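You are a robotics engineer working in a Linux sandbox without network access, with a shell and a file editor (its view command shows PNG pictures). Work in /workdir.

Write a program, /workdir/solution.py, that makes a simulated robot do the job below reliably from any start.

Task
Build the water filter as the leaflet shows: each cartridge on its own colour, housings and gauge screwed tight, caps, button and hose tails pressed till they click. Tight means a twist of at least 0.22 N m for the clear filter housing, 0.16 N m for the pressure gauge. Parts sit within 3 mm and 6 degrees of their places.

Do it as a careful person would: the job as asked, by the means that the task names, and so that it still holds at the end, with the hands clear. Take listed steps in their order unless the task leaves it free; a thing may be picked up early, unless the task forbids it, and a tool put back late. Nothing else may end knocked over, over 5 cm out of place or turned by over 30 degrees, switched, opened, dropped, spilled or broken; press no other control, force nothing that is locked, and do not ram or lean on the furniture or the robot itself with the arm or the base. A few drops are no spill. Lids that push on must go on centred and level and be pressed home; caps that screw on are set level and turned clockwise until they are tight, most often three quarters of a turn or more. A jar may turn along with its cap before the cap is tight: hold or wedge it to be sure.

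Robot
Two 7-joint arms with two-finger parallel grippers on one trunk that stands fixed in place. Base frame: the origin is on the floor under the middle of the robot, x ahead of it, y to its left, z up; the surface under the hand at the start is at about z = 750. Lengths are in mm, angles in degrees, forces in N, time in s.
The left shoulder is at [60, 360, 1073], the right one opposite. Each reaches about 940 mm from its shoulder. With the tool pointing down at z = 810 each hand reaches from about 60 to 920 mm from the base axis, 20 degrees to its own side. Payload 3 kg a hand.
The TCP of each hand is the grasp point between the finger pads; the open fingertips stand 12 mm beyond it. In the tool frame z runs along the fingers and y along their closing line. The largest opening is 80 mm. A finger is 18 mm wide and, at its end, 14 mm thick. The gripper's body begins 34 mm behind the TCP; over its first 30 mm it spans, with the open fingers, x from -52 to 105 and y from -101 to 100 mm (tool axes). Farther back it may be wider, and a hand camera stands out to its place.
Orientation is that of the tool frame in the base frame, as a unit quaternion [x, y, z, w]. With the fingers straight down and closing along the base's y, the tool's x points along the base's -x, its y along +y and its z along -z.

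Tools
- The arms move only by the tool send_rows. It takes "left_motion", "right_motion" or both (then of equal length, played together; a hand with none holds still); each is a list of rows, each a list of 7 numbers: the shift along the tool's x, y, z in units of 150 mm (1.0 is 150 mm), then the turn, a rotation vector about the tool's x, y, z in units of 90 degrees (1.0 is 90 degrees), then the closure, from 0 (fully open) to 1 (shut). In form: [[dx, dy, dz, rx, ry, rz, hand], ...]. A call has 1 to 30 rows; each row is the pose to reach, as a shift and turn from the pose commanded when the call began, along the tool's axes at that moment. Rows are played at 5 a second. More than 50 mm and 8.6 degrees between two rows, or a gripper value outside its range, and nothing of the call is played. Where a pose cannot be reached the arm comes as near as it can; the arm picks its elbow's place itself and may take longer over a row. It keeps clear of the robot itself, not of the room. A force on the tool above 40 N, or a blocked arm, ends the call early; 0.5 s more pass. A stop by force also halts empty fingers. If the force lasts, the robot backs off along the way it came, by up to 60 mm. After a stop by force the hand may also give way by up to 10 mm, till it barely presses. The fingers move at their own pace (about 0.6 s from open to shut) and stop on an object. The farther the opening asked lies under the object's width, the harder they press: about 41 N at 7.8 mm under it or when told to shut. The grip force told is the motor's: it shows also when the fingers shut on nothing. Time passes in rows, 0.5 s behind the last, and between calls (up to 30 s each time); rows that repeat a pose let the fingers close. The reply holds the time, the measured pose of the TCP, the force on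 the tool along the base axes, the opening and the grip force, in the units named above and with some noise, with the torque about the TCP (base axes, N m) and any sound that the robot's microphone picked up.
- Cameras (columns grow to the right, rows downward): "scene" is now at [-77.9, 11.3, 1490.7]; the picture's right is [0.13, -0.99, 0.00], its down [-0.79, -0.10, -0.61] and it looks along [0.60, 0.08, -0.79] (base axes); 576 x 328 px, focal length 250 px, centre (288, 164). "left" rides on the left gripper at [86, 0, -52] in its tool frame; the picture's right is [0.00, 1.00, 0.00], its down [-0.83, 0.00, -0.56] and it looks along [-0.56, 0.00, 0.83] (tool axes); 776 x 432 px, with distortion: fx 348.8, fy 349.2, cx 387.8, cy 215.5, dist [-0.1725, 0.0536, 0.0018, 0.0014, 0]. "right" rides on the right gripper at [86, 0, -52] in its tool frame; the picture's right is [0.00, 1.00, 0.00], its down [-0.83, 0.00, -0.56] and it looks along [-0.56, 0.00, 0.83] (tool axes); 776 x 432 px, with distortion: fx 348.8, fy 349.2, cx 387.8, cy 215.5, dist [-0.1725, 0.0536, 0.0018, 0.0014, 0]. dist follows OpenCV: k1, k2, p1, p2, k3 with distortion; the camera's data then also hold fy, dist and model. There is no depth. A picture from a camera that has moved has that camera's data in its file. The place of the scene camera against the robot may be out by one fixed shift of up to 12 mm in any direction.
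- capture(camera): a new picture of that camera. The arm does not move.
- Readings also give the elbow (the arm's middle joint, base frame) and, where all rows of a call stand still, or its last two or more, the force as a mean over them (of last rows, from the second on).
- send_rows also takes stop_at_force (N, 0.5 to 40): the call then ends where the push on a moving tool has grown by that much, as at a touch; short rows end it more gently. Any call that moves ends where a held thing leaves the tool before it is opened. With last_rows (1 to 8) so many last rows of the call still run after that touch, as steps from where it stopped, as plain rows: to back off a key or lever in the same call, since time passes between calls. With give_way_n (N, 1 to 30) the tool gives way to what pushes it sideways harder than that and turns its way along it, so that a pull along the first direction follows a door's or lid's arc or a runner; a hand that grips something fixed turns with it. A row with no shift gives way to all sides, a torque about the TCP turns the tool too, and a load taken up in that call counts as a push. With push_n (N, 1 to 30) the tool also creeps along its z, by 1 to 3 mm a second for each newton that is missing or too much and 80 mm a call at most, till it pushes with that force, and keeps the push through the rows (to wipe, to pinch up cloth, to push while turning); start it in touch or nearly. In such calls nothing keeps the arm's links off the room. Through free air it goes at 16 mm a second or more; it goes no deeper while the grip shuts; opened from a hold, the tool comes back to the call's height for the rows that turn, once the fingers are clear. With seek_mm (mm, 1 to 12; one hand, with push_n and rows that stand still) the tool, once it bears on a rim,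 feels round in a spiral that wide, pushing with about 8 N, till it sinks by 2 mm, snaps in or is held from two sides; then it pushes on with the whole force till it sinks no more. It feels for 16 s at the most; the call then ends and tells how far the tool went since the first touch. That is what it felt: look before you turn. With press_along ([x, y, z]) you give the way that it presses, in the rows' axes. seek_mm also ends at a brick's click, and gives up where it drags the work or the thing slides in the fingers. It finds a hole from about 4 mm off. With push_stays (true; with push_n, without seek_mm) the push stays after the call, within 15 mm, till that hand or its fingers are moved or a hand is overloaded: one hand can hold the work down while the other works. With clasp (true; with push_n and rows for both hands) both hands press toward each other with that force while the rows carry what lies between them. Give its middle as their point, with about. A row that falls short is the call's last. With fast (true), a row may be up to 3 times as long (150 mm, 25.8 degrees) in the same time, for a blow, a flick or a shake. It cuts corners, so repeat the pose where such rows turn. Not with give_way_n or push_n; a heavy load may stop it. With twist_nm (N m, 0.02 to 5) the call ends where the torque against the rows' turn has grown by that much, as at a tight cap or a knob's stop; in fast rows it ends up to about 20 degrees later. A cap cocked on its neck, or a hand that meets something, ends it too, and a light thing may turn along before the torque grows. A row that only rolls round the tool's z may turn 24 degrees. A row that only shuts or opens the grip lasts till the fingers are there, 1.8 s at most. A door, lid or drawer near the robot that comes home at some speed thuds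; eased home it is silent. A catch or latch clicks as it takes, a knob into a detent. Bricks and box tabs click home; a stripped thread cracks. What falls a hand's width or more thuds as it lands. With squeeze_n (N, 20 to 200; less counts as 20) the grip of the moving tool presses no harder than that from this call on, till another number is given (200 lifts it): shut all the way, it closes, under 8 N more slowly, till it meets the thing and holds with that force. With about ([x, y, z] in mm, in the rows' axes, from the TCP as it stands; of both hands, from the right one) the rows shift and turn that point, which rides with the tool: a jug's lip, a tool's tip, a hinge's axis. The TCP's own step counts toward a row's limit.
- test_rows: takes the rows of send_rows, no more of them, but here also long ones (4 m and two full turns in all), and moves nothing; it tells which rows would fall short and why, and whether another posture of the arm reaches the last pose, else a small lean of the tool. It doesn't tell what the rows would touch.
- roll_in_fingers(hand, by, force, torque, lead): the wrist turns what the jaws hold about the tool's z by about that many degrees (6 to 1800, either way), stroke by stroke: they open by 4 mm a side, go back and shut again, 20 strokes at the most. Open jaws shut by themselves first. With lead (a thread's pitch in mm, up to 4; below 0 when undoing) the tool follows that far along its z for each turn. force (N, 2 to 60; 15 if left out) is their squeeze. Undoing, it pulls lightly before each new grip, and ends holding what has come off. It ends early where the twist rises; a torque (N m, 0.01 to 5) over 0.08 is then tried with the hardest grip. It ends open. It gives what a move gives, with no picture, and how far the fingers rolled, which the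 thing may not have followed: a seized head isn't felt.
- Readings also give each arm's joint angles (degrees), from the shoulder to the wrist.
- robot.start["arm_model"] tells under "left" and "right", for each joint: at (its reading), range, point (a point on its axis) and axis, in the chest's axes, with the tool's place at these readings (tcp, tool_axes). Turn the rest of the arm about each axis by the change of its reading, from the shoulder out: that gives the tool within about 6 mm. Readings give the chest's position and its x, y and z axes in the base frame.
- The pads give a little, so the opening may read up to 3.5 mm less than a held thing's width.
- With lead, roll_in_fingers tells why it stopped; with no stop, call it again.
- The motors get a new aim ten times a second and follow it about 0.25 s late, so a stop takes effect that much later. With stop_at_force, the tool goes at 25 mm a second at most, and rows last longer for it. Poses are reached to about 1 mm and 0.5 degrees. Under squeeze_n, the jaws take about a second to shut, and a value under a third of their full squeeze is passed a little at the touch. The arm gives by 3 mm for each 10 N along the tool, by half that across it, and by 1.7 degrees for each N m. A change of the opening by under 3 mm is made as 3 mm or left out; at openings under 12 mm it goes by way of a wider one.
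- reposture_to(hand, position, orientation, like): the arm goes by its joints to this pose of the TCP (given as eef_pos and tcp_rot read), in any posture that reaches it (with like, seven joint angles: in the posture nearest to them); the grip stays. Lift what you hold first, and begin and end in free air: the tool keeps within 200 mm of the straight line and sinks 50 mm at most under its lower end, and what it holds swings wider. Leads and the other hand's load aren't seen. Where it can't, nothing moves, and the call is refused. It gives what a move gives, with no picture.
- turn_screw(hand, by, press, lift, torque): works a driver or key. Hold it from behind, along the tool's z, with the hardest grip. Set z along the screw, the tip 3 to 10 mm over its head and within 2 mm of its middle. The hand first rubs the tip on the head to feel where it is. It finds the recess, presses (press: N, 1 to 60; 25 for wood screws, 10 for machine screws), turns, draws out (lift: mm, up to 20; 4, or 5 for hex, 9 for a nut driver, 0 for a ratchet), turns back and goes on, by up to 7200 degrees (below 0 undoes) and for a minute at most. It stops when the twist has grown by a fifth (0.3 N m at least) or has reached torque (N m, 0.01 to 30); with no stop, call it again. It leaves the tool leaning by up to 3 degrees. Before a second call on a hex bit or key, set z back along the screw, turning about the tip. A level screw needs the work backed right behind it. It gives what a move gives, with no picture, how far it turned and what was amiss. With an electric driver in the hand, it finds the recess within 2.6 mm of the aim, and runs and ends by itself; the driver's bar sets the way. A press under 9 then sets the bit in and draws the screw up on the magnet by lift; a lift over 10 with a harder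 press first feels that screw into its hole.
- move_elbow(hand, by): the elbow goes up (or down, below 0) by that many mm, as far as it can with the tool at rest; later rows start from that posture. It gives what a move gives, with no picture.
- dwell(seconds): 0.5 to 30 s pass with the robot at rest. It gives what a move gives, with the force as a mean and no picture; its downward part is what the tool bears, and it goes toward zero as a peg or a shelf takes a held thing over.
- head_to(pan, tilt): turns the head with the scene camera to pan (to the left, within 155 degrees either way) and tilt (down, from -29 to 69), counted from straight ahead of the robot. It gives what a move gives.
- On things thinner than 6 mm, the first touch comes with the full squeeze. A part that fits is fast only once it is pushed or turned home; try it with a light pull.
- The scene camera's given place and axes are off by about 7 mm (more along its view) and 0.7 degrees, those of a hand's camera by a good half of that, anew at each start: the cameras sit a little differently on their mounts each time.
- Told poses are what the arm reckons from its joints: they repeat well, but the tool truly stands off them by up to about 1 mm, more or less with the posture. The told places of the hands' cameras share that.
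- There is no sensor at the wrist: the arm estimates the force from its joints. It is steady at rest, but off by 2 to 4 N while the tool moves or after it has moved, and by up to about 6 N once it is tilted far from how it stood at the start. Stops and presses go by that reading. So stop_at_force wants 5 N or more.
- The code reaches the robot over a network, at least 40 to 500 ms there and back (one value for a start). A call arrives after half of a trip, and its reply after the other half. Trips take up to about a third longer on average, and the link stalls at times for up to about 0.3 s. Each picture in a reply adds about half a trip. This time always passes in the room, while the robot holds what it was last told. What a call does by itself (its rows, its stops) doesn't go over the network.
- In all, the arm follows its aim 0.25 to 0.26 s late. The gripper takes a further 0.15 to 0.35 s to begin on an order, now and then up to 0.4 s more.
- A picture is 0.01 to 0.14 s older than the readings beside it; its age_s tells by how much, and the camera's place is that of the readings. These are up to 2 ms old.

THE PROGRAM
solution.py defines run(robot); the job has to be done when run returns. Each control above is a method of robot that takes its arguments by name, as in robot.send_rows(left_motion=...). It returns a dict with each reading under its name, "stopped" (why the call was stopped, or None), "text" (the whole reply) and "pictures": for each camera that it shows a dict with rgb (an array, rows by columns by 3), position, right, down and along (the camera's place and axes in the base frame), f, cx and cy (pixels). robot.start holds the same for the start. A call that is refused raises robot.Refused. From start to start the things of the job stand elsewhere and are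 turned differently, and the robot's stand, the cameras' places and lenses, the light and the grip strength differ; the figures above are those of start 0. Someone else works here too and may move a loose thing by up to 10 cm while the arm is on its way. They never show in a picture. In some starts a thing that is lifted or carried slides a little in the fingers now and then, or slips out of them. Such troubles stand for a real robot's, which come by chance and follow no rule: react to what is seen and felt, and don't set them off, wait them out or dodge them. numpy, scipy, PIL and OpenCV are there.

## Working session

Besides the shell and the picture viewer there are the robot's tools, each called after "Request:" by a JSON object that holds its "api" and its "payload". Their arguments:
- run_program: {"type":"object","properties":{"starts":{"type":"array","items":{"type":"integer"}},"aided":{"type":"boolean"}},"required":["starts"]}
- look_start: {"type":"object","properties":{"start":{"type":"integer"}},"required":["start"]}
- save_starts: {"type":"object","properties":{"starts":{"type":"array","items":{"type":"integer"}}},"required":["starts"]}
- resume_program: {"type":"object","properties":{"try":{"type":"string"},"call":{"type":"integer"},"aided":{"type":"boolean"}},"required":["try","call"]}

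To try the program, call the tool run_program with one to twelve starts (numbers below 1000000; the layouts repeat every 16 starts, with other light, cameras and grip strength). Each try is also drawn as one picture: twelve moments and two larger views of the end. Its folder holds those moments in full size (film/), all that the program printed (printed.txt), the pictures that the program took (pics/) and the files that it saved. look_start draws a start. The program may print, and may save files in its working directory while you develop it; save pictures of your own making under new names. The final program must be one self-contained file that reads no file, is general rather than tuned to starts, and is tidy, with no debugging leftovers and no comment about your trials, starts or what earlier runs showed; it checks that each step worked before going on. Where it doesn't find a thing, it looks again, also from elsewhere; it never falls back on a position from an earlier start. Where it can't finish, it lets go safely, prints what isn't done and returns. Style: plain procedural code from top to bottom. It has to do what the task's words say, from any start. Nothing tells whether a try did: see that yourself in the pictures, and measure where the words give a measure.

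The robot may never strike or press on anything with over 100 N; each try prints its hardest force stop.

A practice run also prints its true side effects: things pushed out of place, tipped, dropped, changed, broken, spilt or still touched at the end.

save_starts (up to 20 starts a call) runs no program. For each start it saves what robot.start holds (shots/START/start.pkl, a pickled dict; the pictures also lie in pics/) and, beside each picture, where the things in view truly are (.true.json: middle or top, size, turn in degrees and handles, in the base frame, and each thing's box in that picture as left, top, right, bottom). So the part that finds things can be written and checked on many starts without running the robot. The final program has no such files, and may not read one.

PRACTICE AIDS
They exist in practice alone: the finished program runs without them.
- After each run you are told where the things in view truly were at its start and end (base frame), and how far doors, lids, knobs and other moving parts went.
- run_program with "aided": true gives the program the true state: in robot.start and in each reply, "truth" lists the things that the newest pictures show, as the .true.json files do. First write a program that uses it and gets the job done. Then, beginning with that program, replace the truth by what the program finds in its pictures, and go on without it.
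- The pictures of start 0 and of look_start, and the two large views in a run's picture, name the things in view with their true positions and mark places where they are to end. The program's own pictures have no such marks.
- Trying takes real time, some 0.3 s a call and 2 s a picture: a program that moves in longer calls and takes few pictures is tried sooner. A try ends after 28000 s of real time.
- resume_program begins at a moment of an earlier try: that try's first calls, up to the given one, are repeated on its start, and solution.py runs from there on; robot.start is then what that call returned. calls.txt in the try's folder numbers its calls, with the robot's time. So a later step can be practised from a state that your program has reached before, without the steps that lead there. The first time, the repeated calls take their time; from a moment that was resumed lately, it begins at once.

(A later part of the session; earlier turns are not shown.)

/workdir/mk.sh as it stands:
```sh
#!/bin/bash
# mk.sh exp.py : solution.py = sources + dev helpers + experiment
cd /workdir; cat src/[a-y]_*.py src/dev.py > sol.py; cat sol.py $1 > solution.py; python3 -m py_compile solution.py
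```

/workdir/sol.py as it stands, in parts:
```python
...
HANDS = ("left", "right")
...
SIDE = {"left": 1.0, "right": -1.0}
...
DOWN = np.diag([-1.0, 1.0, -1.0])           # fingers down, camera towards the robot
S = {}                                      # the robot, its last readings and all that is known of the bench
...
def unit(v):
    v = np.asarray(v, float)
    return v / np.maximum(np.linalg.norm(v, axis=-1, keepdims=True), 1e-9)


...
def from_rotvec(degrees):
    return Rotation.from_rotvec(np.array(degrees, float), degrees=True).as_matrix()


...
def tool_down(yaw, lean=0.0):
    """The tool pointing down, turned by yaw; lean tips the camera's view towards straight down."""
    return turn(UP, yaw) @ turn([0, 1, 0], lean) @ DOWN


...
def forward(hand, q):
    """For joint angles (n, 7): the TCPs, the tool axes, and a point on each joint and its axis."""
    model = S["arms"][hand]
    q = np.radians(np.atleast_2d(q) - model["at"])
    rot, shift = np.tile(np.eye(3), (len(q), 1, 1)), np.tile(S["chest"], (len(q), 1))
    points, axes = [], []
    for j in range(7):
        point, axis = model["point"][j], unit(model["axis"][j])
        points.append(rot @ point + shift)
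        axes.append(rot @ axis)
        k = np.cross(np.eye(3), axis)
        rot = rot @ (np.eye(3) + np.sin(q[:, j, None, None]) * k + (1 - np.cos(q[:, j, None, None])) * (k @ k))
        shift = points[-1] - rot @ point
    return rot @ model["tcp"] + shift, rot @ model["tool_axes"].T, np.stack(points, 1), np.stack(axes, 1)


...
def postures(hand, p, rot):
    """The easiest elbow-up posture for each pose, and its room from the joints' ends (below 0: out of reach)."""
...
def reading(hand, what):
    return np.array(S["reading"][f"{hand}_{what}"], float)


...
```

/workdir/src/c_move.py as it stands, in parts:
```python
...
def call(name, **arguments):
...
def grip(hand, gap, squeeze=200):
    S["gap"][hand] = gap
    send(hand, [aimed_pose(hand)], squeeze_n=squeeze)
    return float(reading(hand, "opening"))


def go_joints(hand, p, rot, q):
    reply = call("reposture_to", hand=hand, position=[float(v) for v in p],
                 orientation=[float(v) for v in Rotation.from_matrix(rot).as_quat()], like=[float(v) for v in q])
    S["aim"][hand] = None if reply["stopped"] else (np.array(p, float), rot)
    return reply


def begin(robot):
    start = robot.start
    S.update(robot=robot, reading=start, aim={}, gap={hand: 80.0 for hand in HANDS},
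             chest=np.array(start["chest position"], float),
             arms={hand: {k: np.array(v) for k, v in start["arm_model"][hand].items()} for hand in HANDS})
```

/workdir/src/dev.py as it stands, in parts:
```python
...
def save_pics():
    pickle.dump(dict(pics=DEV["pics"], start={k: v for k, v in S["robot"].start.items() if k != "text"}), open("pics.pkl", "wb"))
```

View /workdir/v/a.png

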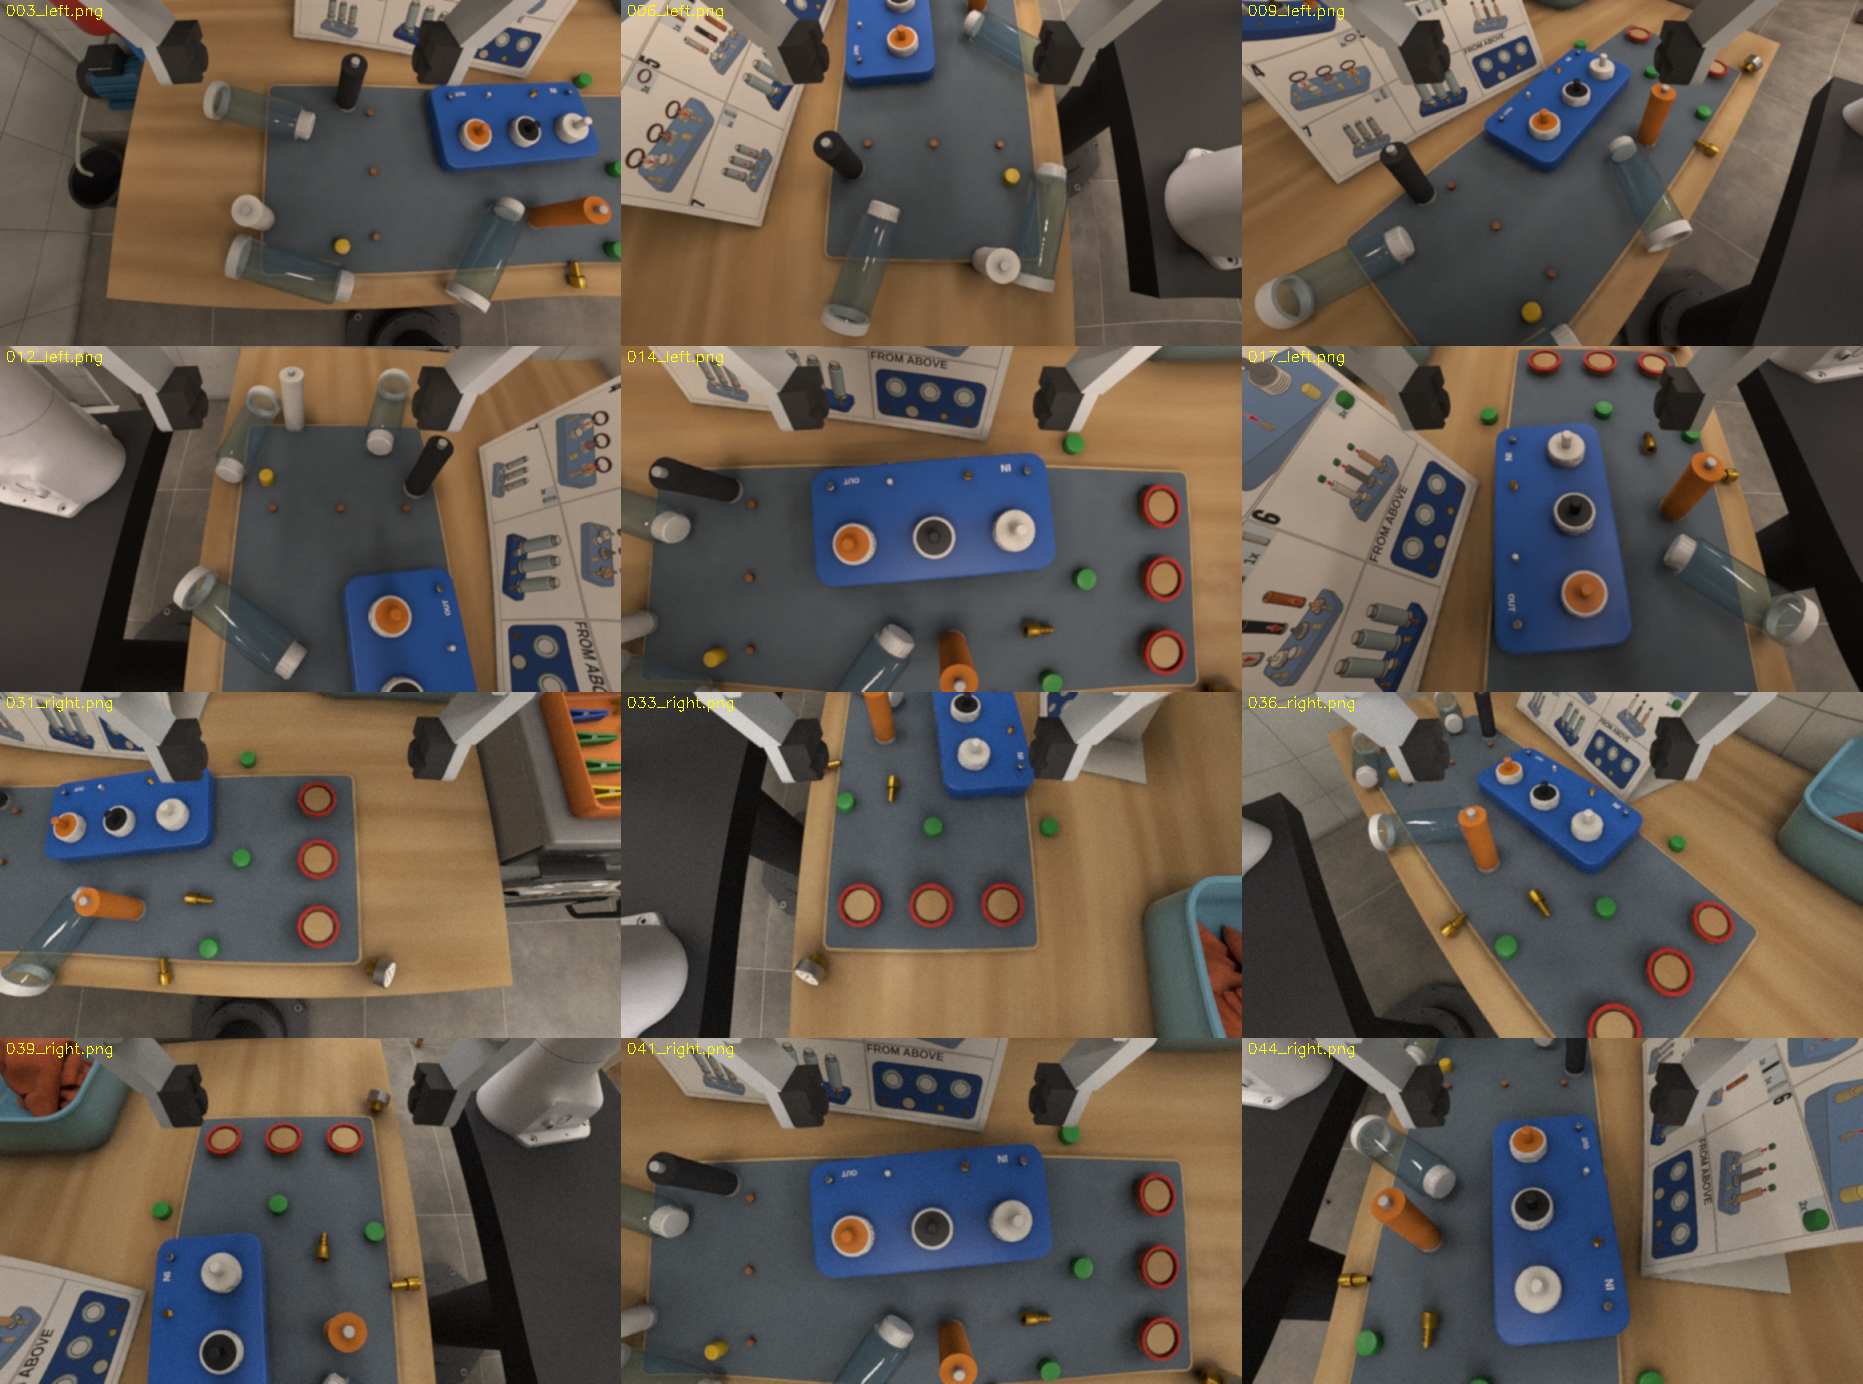

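```bash
cd /workdir
cat > src/d_cam.py <<'E'

# ---------------------------------------------------------------- cameras

def make_view(picture, hand=None):
    """A picture with its camera. For a hand camera the tool's pose at the moment of the picture is kept."""
    view = dict(hand=hand, rgb=picture["rgb"], told=np.array(picture["position"], float),
                told_axes=Rotation.from_matrix(np.array([picture[k] for k in ("right", "down", "along")]).T).as_matrix(),
                focal=np.array([picture["f"], picture.get("fy", picture["f"])]),
                centre=np.array([picture["cx"], picture["cy"]]) - 0.5,
                dist=np.array(picture.get("dist", np.zeros(5)), float))
    if hand:
        place, axes = S["mount"][hand]
        view["tool_axes"] = view["told_axes"] @ axes.T
        view["tcp"] = view["told"] - view["tool_axes"] @ place
        view["gap"] = float(reading(hand, "opening"))
    return correct(view, S["fix"].get(hand, np.zeros(6)))


def correct(view, fix):
    """Shift (mm) and turn (degrees) the camera from its told place, in its own axes."""
    view["eye"] = view["told"] + view["told_axes"] @ fix[:3]
    view["axes"] = view["told_axes"] @ from_rotvec(fix[3:])
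    return view


def project(view, points):
    """Pixels of points (..., 3); what is behind the camera or far aside gets a place outside the picture."""
    c = (points - view["eye"]) @ view["axes"]
    z = np.maximum(c[..., 2], 1e-3)
    x, y = np.clip(c[..., 0] / z, -3, 3), np.clip(c[..., 1] / z, -3, 3)
    k1, k2, p1, p2, _ = view["dist"]
    r2 = x * x + y * y
    bend = 1 + k1 * r2 + k2 * r2 * r2
    return np.stack([x * bend + 2 * p1 * x * y + p2 * (r2 + 2 * x * x),
                     y * bend + p1 * (r2 + 2 * y * y) + 2 * p2 * x * y], -1) * view["focal"] + view["centre"]


def camera_rays(view, pixels):
    k = np.array([[view["focal"][0], 0, view["centre"][0]], [0, view["focal"][1], view["centre"][1]], [0, 0, 1]])
    flat = cv2.undistortPointsIter(np.array(pixels, float).reshape(-1, 1, 2), k, view["dist"], None, None,
                                   (cv2.TERM_CRITERIA_COUNT, 25, 0))[:, 0]
    return unit(np.hstack([flat, np.ones((len(flat), 1))]))


def rays(view, pixels):
    return camera_rays(view, pixels) @ view["axes"].T


def on_level(view, pixels, z):
    """Where the pixels' rays meet the level z."""
    d = rays(view, pixels)
    return view["eye"] + d * ((z - view["eye"][2]) / np.minimum(d[:, 2], -1e-3))[:, None]


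def meet(eye_a, ray_a, eye_b, ray_b):
    """For pairs of rays: their miss as an angle, and the point where they come closest."""
    normal, span = np.cross(ray_a, ray_b), eye_b - eye_a
    size = np.maximum((normal * normal).sum(-1), 1e-9)
    far_a, far_b = (np.cross(span, ray_b) * normal).sum(-1) / size, (np.cross(span, ray_a) * normal).sum(-1) / size
    miss = (span * normal).sum(-1) / np.sqrt(size) / np.maximum(np.hypot(far_a, far_b), 50)
    return miss, (eye_a + ray_a * far_a[:, None] + eye_b + ray_b * far_b[:, None]) / 2


def matched_rays(views):
    """Features seen in two pictures: the numbers of the pictures and the rays in the cameras' axes."""
    sift, found = cv2.SIFT_create(1500, contrastThreshold=0.012, enable_precise_upscale=True), []
    for view in views:
        keys, looks = sift.detectAndCompute(cv2.cvtColor(view["rgb"], cv2.COLOR_RGB2GRAY), None)
        keep = [i for i, key in enumerate(keys) if key.size < 14]
        found.append((camera_rays(view, [keys[i].pt for i in keep]), looks[keep]))
    pairs = []
    for i, a in enumerate(views):
        for j, b in enumerate(views[:i]):
            if np.linalg.norm(a["eye"] - b["eye"]) < 40:
                continue
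            best = cv2.BFMatcher().knnMatch(found[i][1], found[j][1], k=2)
            good = np.array([(m.queryIdx, m.trainIdx) for m, n in best if m.distance < 0.75 * n.distance], int).reshape(-1, 2)
            ray_a, ray_b = found[i][0][good[:, 0]], found[j][0][good[:, 1]]
            miss, points = meet(a["eye"], ray_a @ a["axes"].T, b["eye"], ray_b @ b["axes"].T)
            keep = (np.abs(miss) < 0.035) & (points[:, 2] > 700) & (points[:, 2] < np.minimum(a["eye"], b["eye"])[2] - 90)
            keep &= ((ray_a @ a["axes"].T) * (ray_b @ b["axes"].T)).sum(1) < 0.99
            pairs += [(i, j, *ra, *rb) for ra, rb in zip(ray_a[keep], ray_b[keep])]
    pairs = np.array(pairs).reshape(-1, 8)
    return pairs[:, 0].astype(int), pairs[:, 1].astype(int), pairs[:, 2:5], pairs[:, 5:]

E
cat > ld.py <<'E'
import pickle,time,sys,glob
exec(''.join(open(f).read() for f in sorted(glob.glob('/workdir/src/[a-y]_*.py'))))
np.set_printoptions(precision=2,suppress=True,linewidth=170)
def say(*a): print(*[round(x,2) if isinstance(x,float) else x for x in a])
MOUNT=(np.array([86.4,0,-52.1]),np.array([[0,1,0],[-.827,0,-.5622],[-.5622,0,.827]]).T)
def load(run):
    d=pickle.load(open(glob.glob(f'/workdir/runs/{run}')[-1]+'/pics.pkl','rb'))
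    st=d['start']
    S.clear()
    S.update(reading=st,aim={},gap={h:80. for h in HANDS},chest=np.array(st['chest position']),arms={h:{k:np.array(v) for k,v in st['arm_model'][h].items()} for h in HANDS},fix={},mount={h:MOUNT for h in HANDS})
    V=[];T={}
    for e in d['pics']:
        S['reading']=e['r']
        v=make_view(e['pic'],e['cam'] if e['cam']!='scene' else None);v['n']=e['n'];v['r']=e['r'];V.append(v)
        for t in e['truth'] or []: T[(t['name'],tuple(t['centre']))]=t
    return V,list(T.values()),d
E
cat > t4.py <<'E'
exec(open('ld.py').read())
def calib(views,nuis=True):
    i,j,ra,rb=matched_rays(views)
    who=np.array([HANDS.index(v['hand']) for v in views]);n=len(views)
    told=np.array([v['told'] for v in views]);ax=np.array([v['told_axes'] for v in views])
    def f(x,keep,sc):
        fix=x[:12].reshape(2,6)[who]+x[12:].reshape(n,6)
        eye=told+np.einsum('nij,nj->ni',ax,fix[:,:3]);A=ax@from_rotvec(fix[:,3:])
        m,P=meet(eye[i],np.einsum('nij,nj->ni',A[i],ra),eye[j],np.einsum('nij,nj->ni',A[j],rb))
        m=m*350/sc
        m=np.sign(m)*np.sqrt(np.log1p(m*m))
        return np.r_[m,x[:12]/np.tile([3,3,3,.4,.4,.4],2),x[12:]/np.tile([.3,.3,.3,.03,.03,.03],n)]
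    x=np.zeros(12+6*n)
    for sc in(4,1.5,.6):
        r=least_squares(f,x,args=(None,sc),max_nfev=15);x=r.x
    cov=np.linalg.inv(r.jac.T@r.jac)
    print(len(i),'inl',(np.abs(r.fun[:len(i)])<1).sum(),'fix',x[:12],'sd',np.sqrt(np.diag(cov))[:12]); print('   nuis rms',x[12:].reshape(n,6).std(0))
    return x[:12].reshape(2,6)
if __name__=='__main__':
  ims=[]
  for run in ('005_start32','005_start33'):
    V,T,d=load(run);V=[v for v in V if v['hand']]
    t=time.time();fx=calib(V);print(time.time()-t)
    calib(V[::2]);calib(V[1::2])
    for k,h in enumerate(HANDS):
        v=[v for v in V if v['hand']==h][0];correct(v,fx[k])
        im=cv2.resize(v['rgb'][...,::-1],None,fx=4,fy=4,interpolation=2); im=(255*(im/255.)**.6).astype('u1')
        for s in(-1,1):
            for x in(-8.75,8.75):
                for y in(40,50.5):
                    for z in(-5,12):
                        u=project(v,v['tcp']+v['tool_axes']@[x,s*y,z]);cv2.circle(im,tuple(((u+.5)*4-.5).round().astype(int)),2,(0,0,255),-1)
        ims.append(np.hstack([im[1250:1728,600:1150],im[1250:1728,1950:2500]]))
  cv2.imwrite('v/a.png',np.vstack([np.hstack(ims[:2]),np.hstack(ims[2:])]))
E
python3 t4.py
```

```text
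2113 inl 1382 fix [-1.1  -2.42  0.65 -0.15  0.45 -0.37 -1.47 -0.5  -2.34  0.42  0.25  0.26] sd [0.27 0.37 0.7  0.04 0.03 0.04 0.33 0.44 0.71 0.05 0.04 0.05]
   nuis rms [0.16 0.15 0.12 0.01 0.01 0.01]
16.12747859954834
358 inl 213 fix [ 0.05 -2.29 -0.04 -0.15  0.42 -0.37 -0.27 -0.16 -2.45  0.39  0.13  0.25] sd [0.87 1.03 1.32 0.14 0.1  0.08 0.95 1.04 1.37 0.13 0.1  0.08]
   nuis rms [0.03 0.04 0.02 0.   0.   0.  ]
475 inl 329 fix [-2.16 -2.57  0.55 -0.18  0.54 -0.28 -0.4  -0.69 -2.52  0.35  0.17  0.16] sd [0.56 0.94 1.89 0.06 0.06 0.07 0.6  1.03 1.88 0.1  0.07 0.08]
   nuis rms [0.02 0.06 0.09 0.01 0.   0.  ]
914 inl 686 fix [ 2.14 -0.77 -9.56 -0.06 -0.13 -0.37 -0.59 -0.02 -4.52  0.46  0.17 -0.37] sd [0.41 0.57 0.98 0.04 0.05 0.06 0.48 0.64 0.99 0.07 0.06 0.06]
   nuis rms [0.08 0.12 0.13 0.01 0.01 0.01]
6.895995140075684
174 inl 129 fix [-0.3  -1.47 -6.23 -0.03  0.   -0.39  1.81 -4.93 -1.23  0.29 -0.06 -0.4 ] sd [1.42 1.23 1.76 0.11 0.13 0.13 1.   1.69 1.8  0.23 0.12 0.17]
   nuis rms [0.11 0.08 0.15 0.   0.01 0.  ]
178 inl 143 fix [ 2.21 -1.3  -3.11  0.01 -0.18 -0.01  0.36 -1.6   1.25  0.6   0.24 -0.19] sd [1.09 1.27 2.07 0.12 0.12 0.24 1.55 1.3  1.92 0.14 0.14 0.16]
   nuis rms [0.02 0.05 0.04 0.   0.   0.  ]
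```

View /workdir/v/a.png

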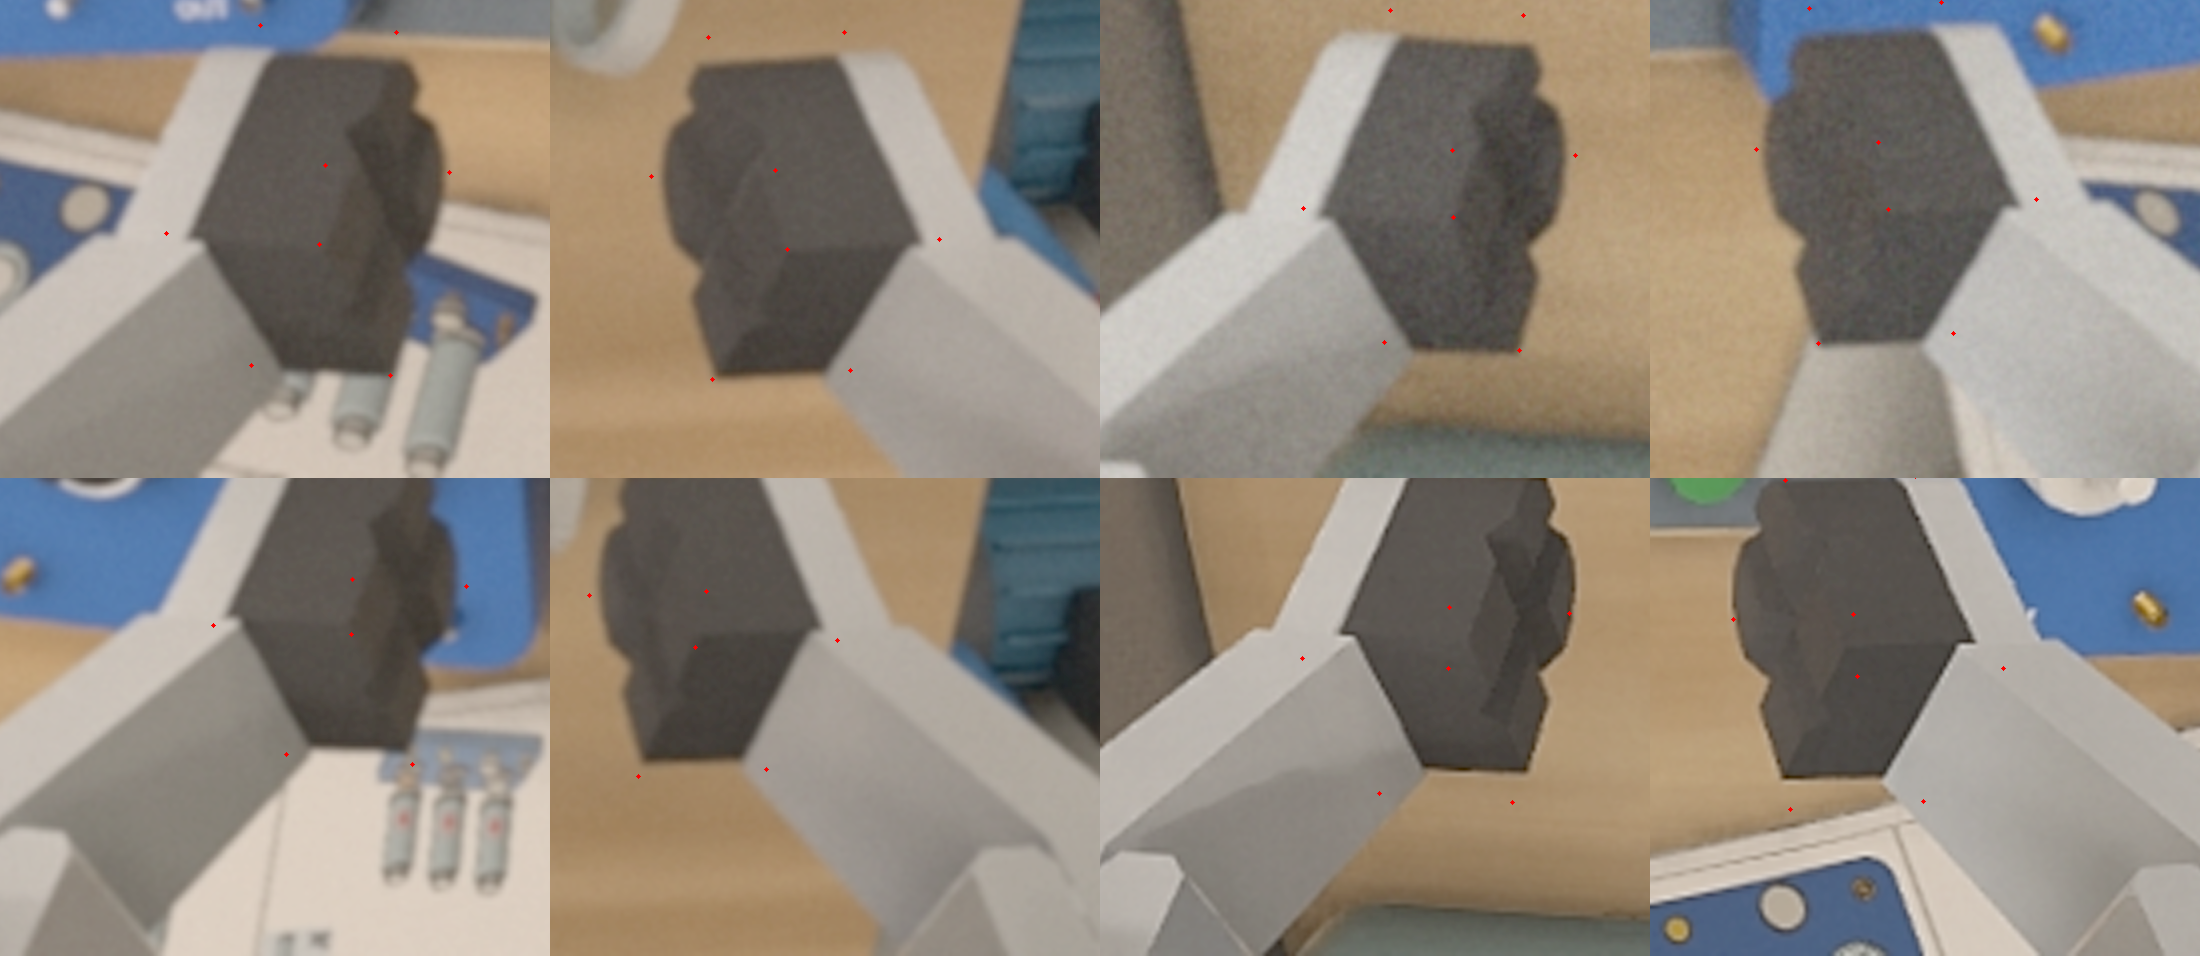

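```bash
cd /workdir
cat > e1.py <<'E'
CAM=np.array([86.4,0,-52.1]); AL=np.array([-.5622,0,.827])
def goto(h,p,R):
    q,m=postures(h,p,R)
    if m[0]<2: say('unreach',h,p,m[0]); return False
    try: go_joints(h,p,R,q[0])
    except Trouble as e: say(e); return False
    return True
def look(h,t,yaw,lean,d):
    R=tool_down(yaw,lean); p=np.array(t)-R@(CAM+AL*d)
    if goto(h,p,R): call('capture',camera=h)
def run(robot):
    begin(robot)
    T=robot.start['truth']
    b=np.array([t for t in T if 'base' in t['name']][0]['centre']); m=np.array([b[0]-40,50,757])
    for h in HANDS: goto(h,[300,520*SIDE[h],1120],DOWN)
    call('capture',camera='scene')
    for h in HANDS:
        s=SIDE[h]
        look(h,m+[0,s*380,0],0,24,390)
        look(h,m+[-20,s*230,0],80*s,12,380)
        look(h,m+[30,s*110,0],-20*s,20,360)
        look(h,m+[0,s*60,0],-60*s,0,400)
        look(h,m+[20,s*280,0],-100*s,24,370)
        grip(h,30); call('capture',camera=h); grip(h,80)
        goto(h,[300,520*s,1120],DOWN)
    save_pics()
    call('head_to',pan=150,tilt=-20)
    for h in HANDS: goto(h,[250,620*SIDE[h],1200],tool_down(90*SIDE[h],-40))
E
./mk.sh e1.py
```

```text
(no output)
```

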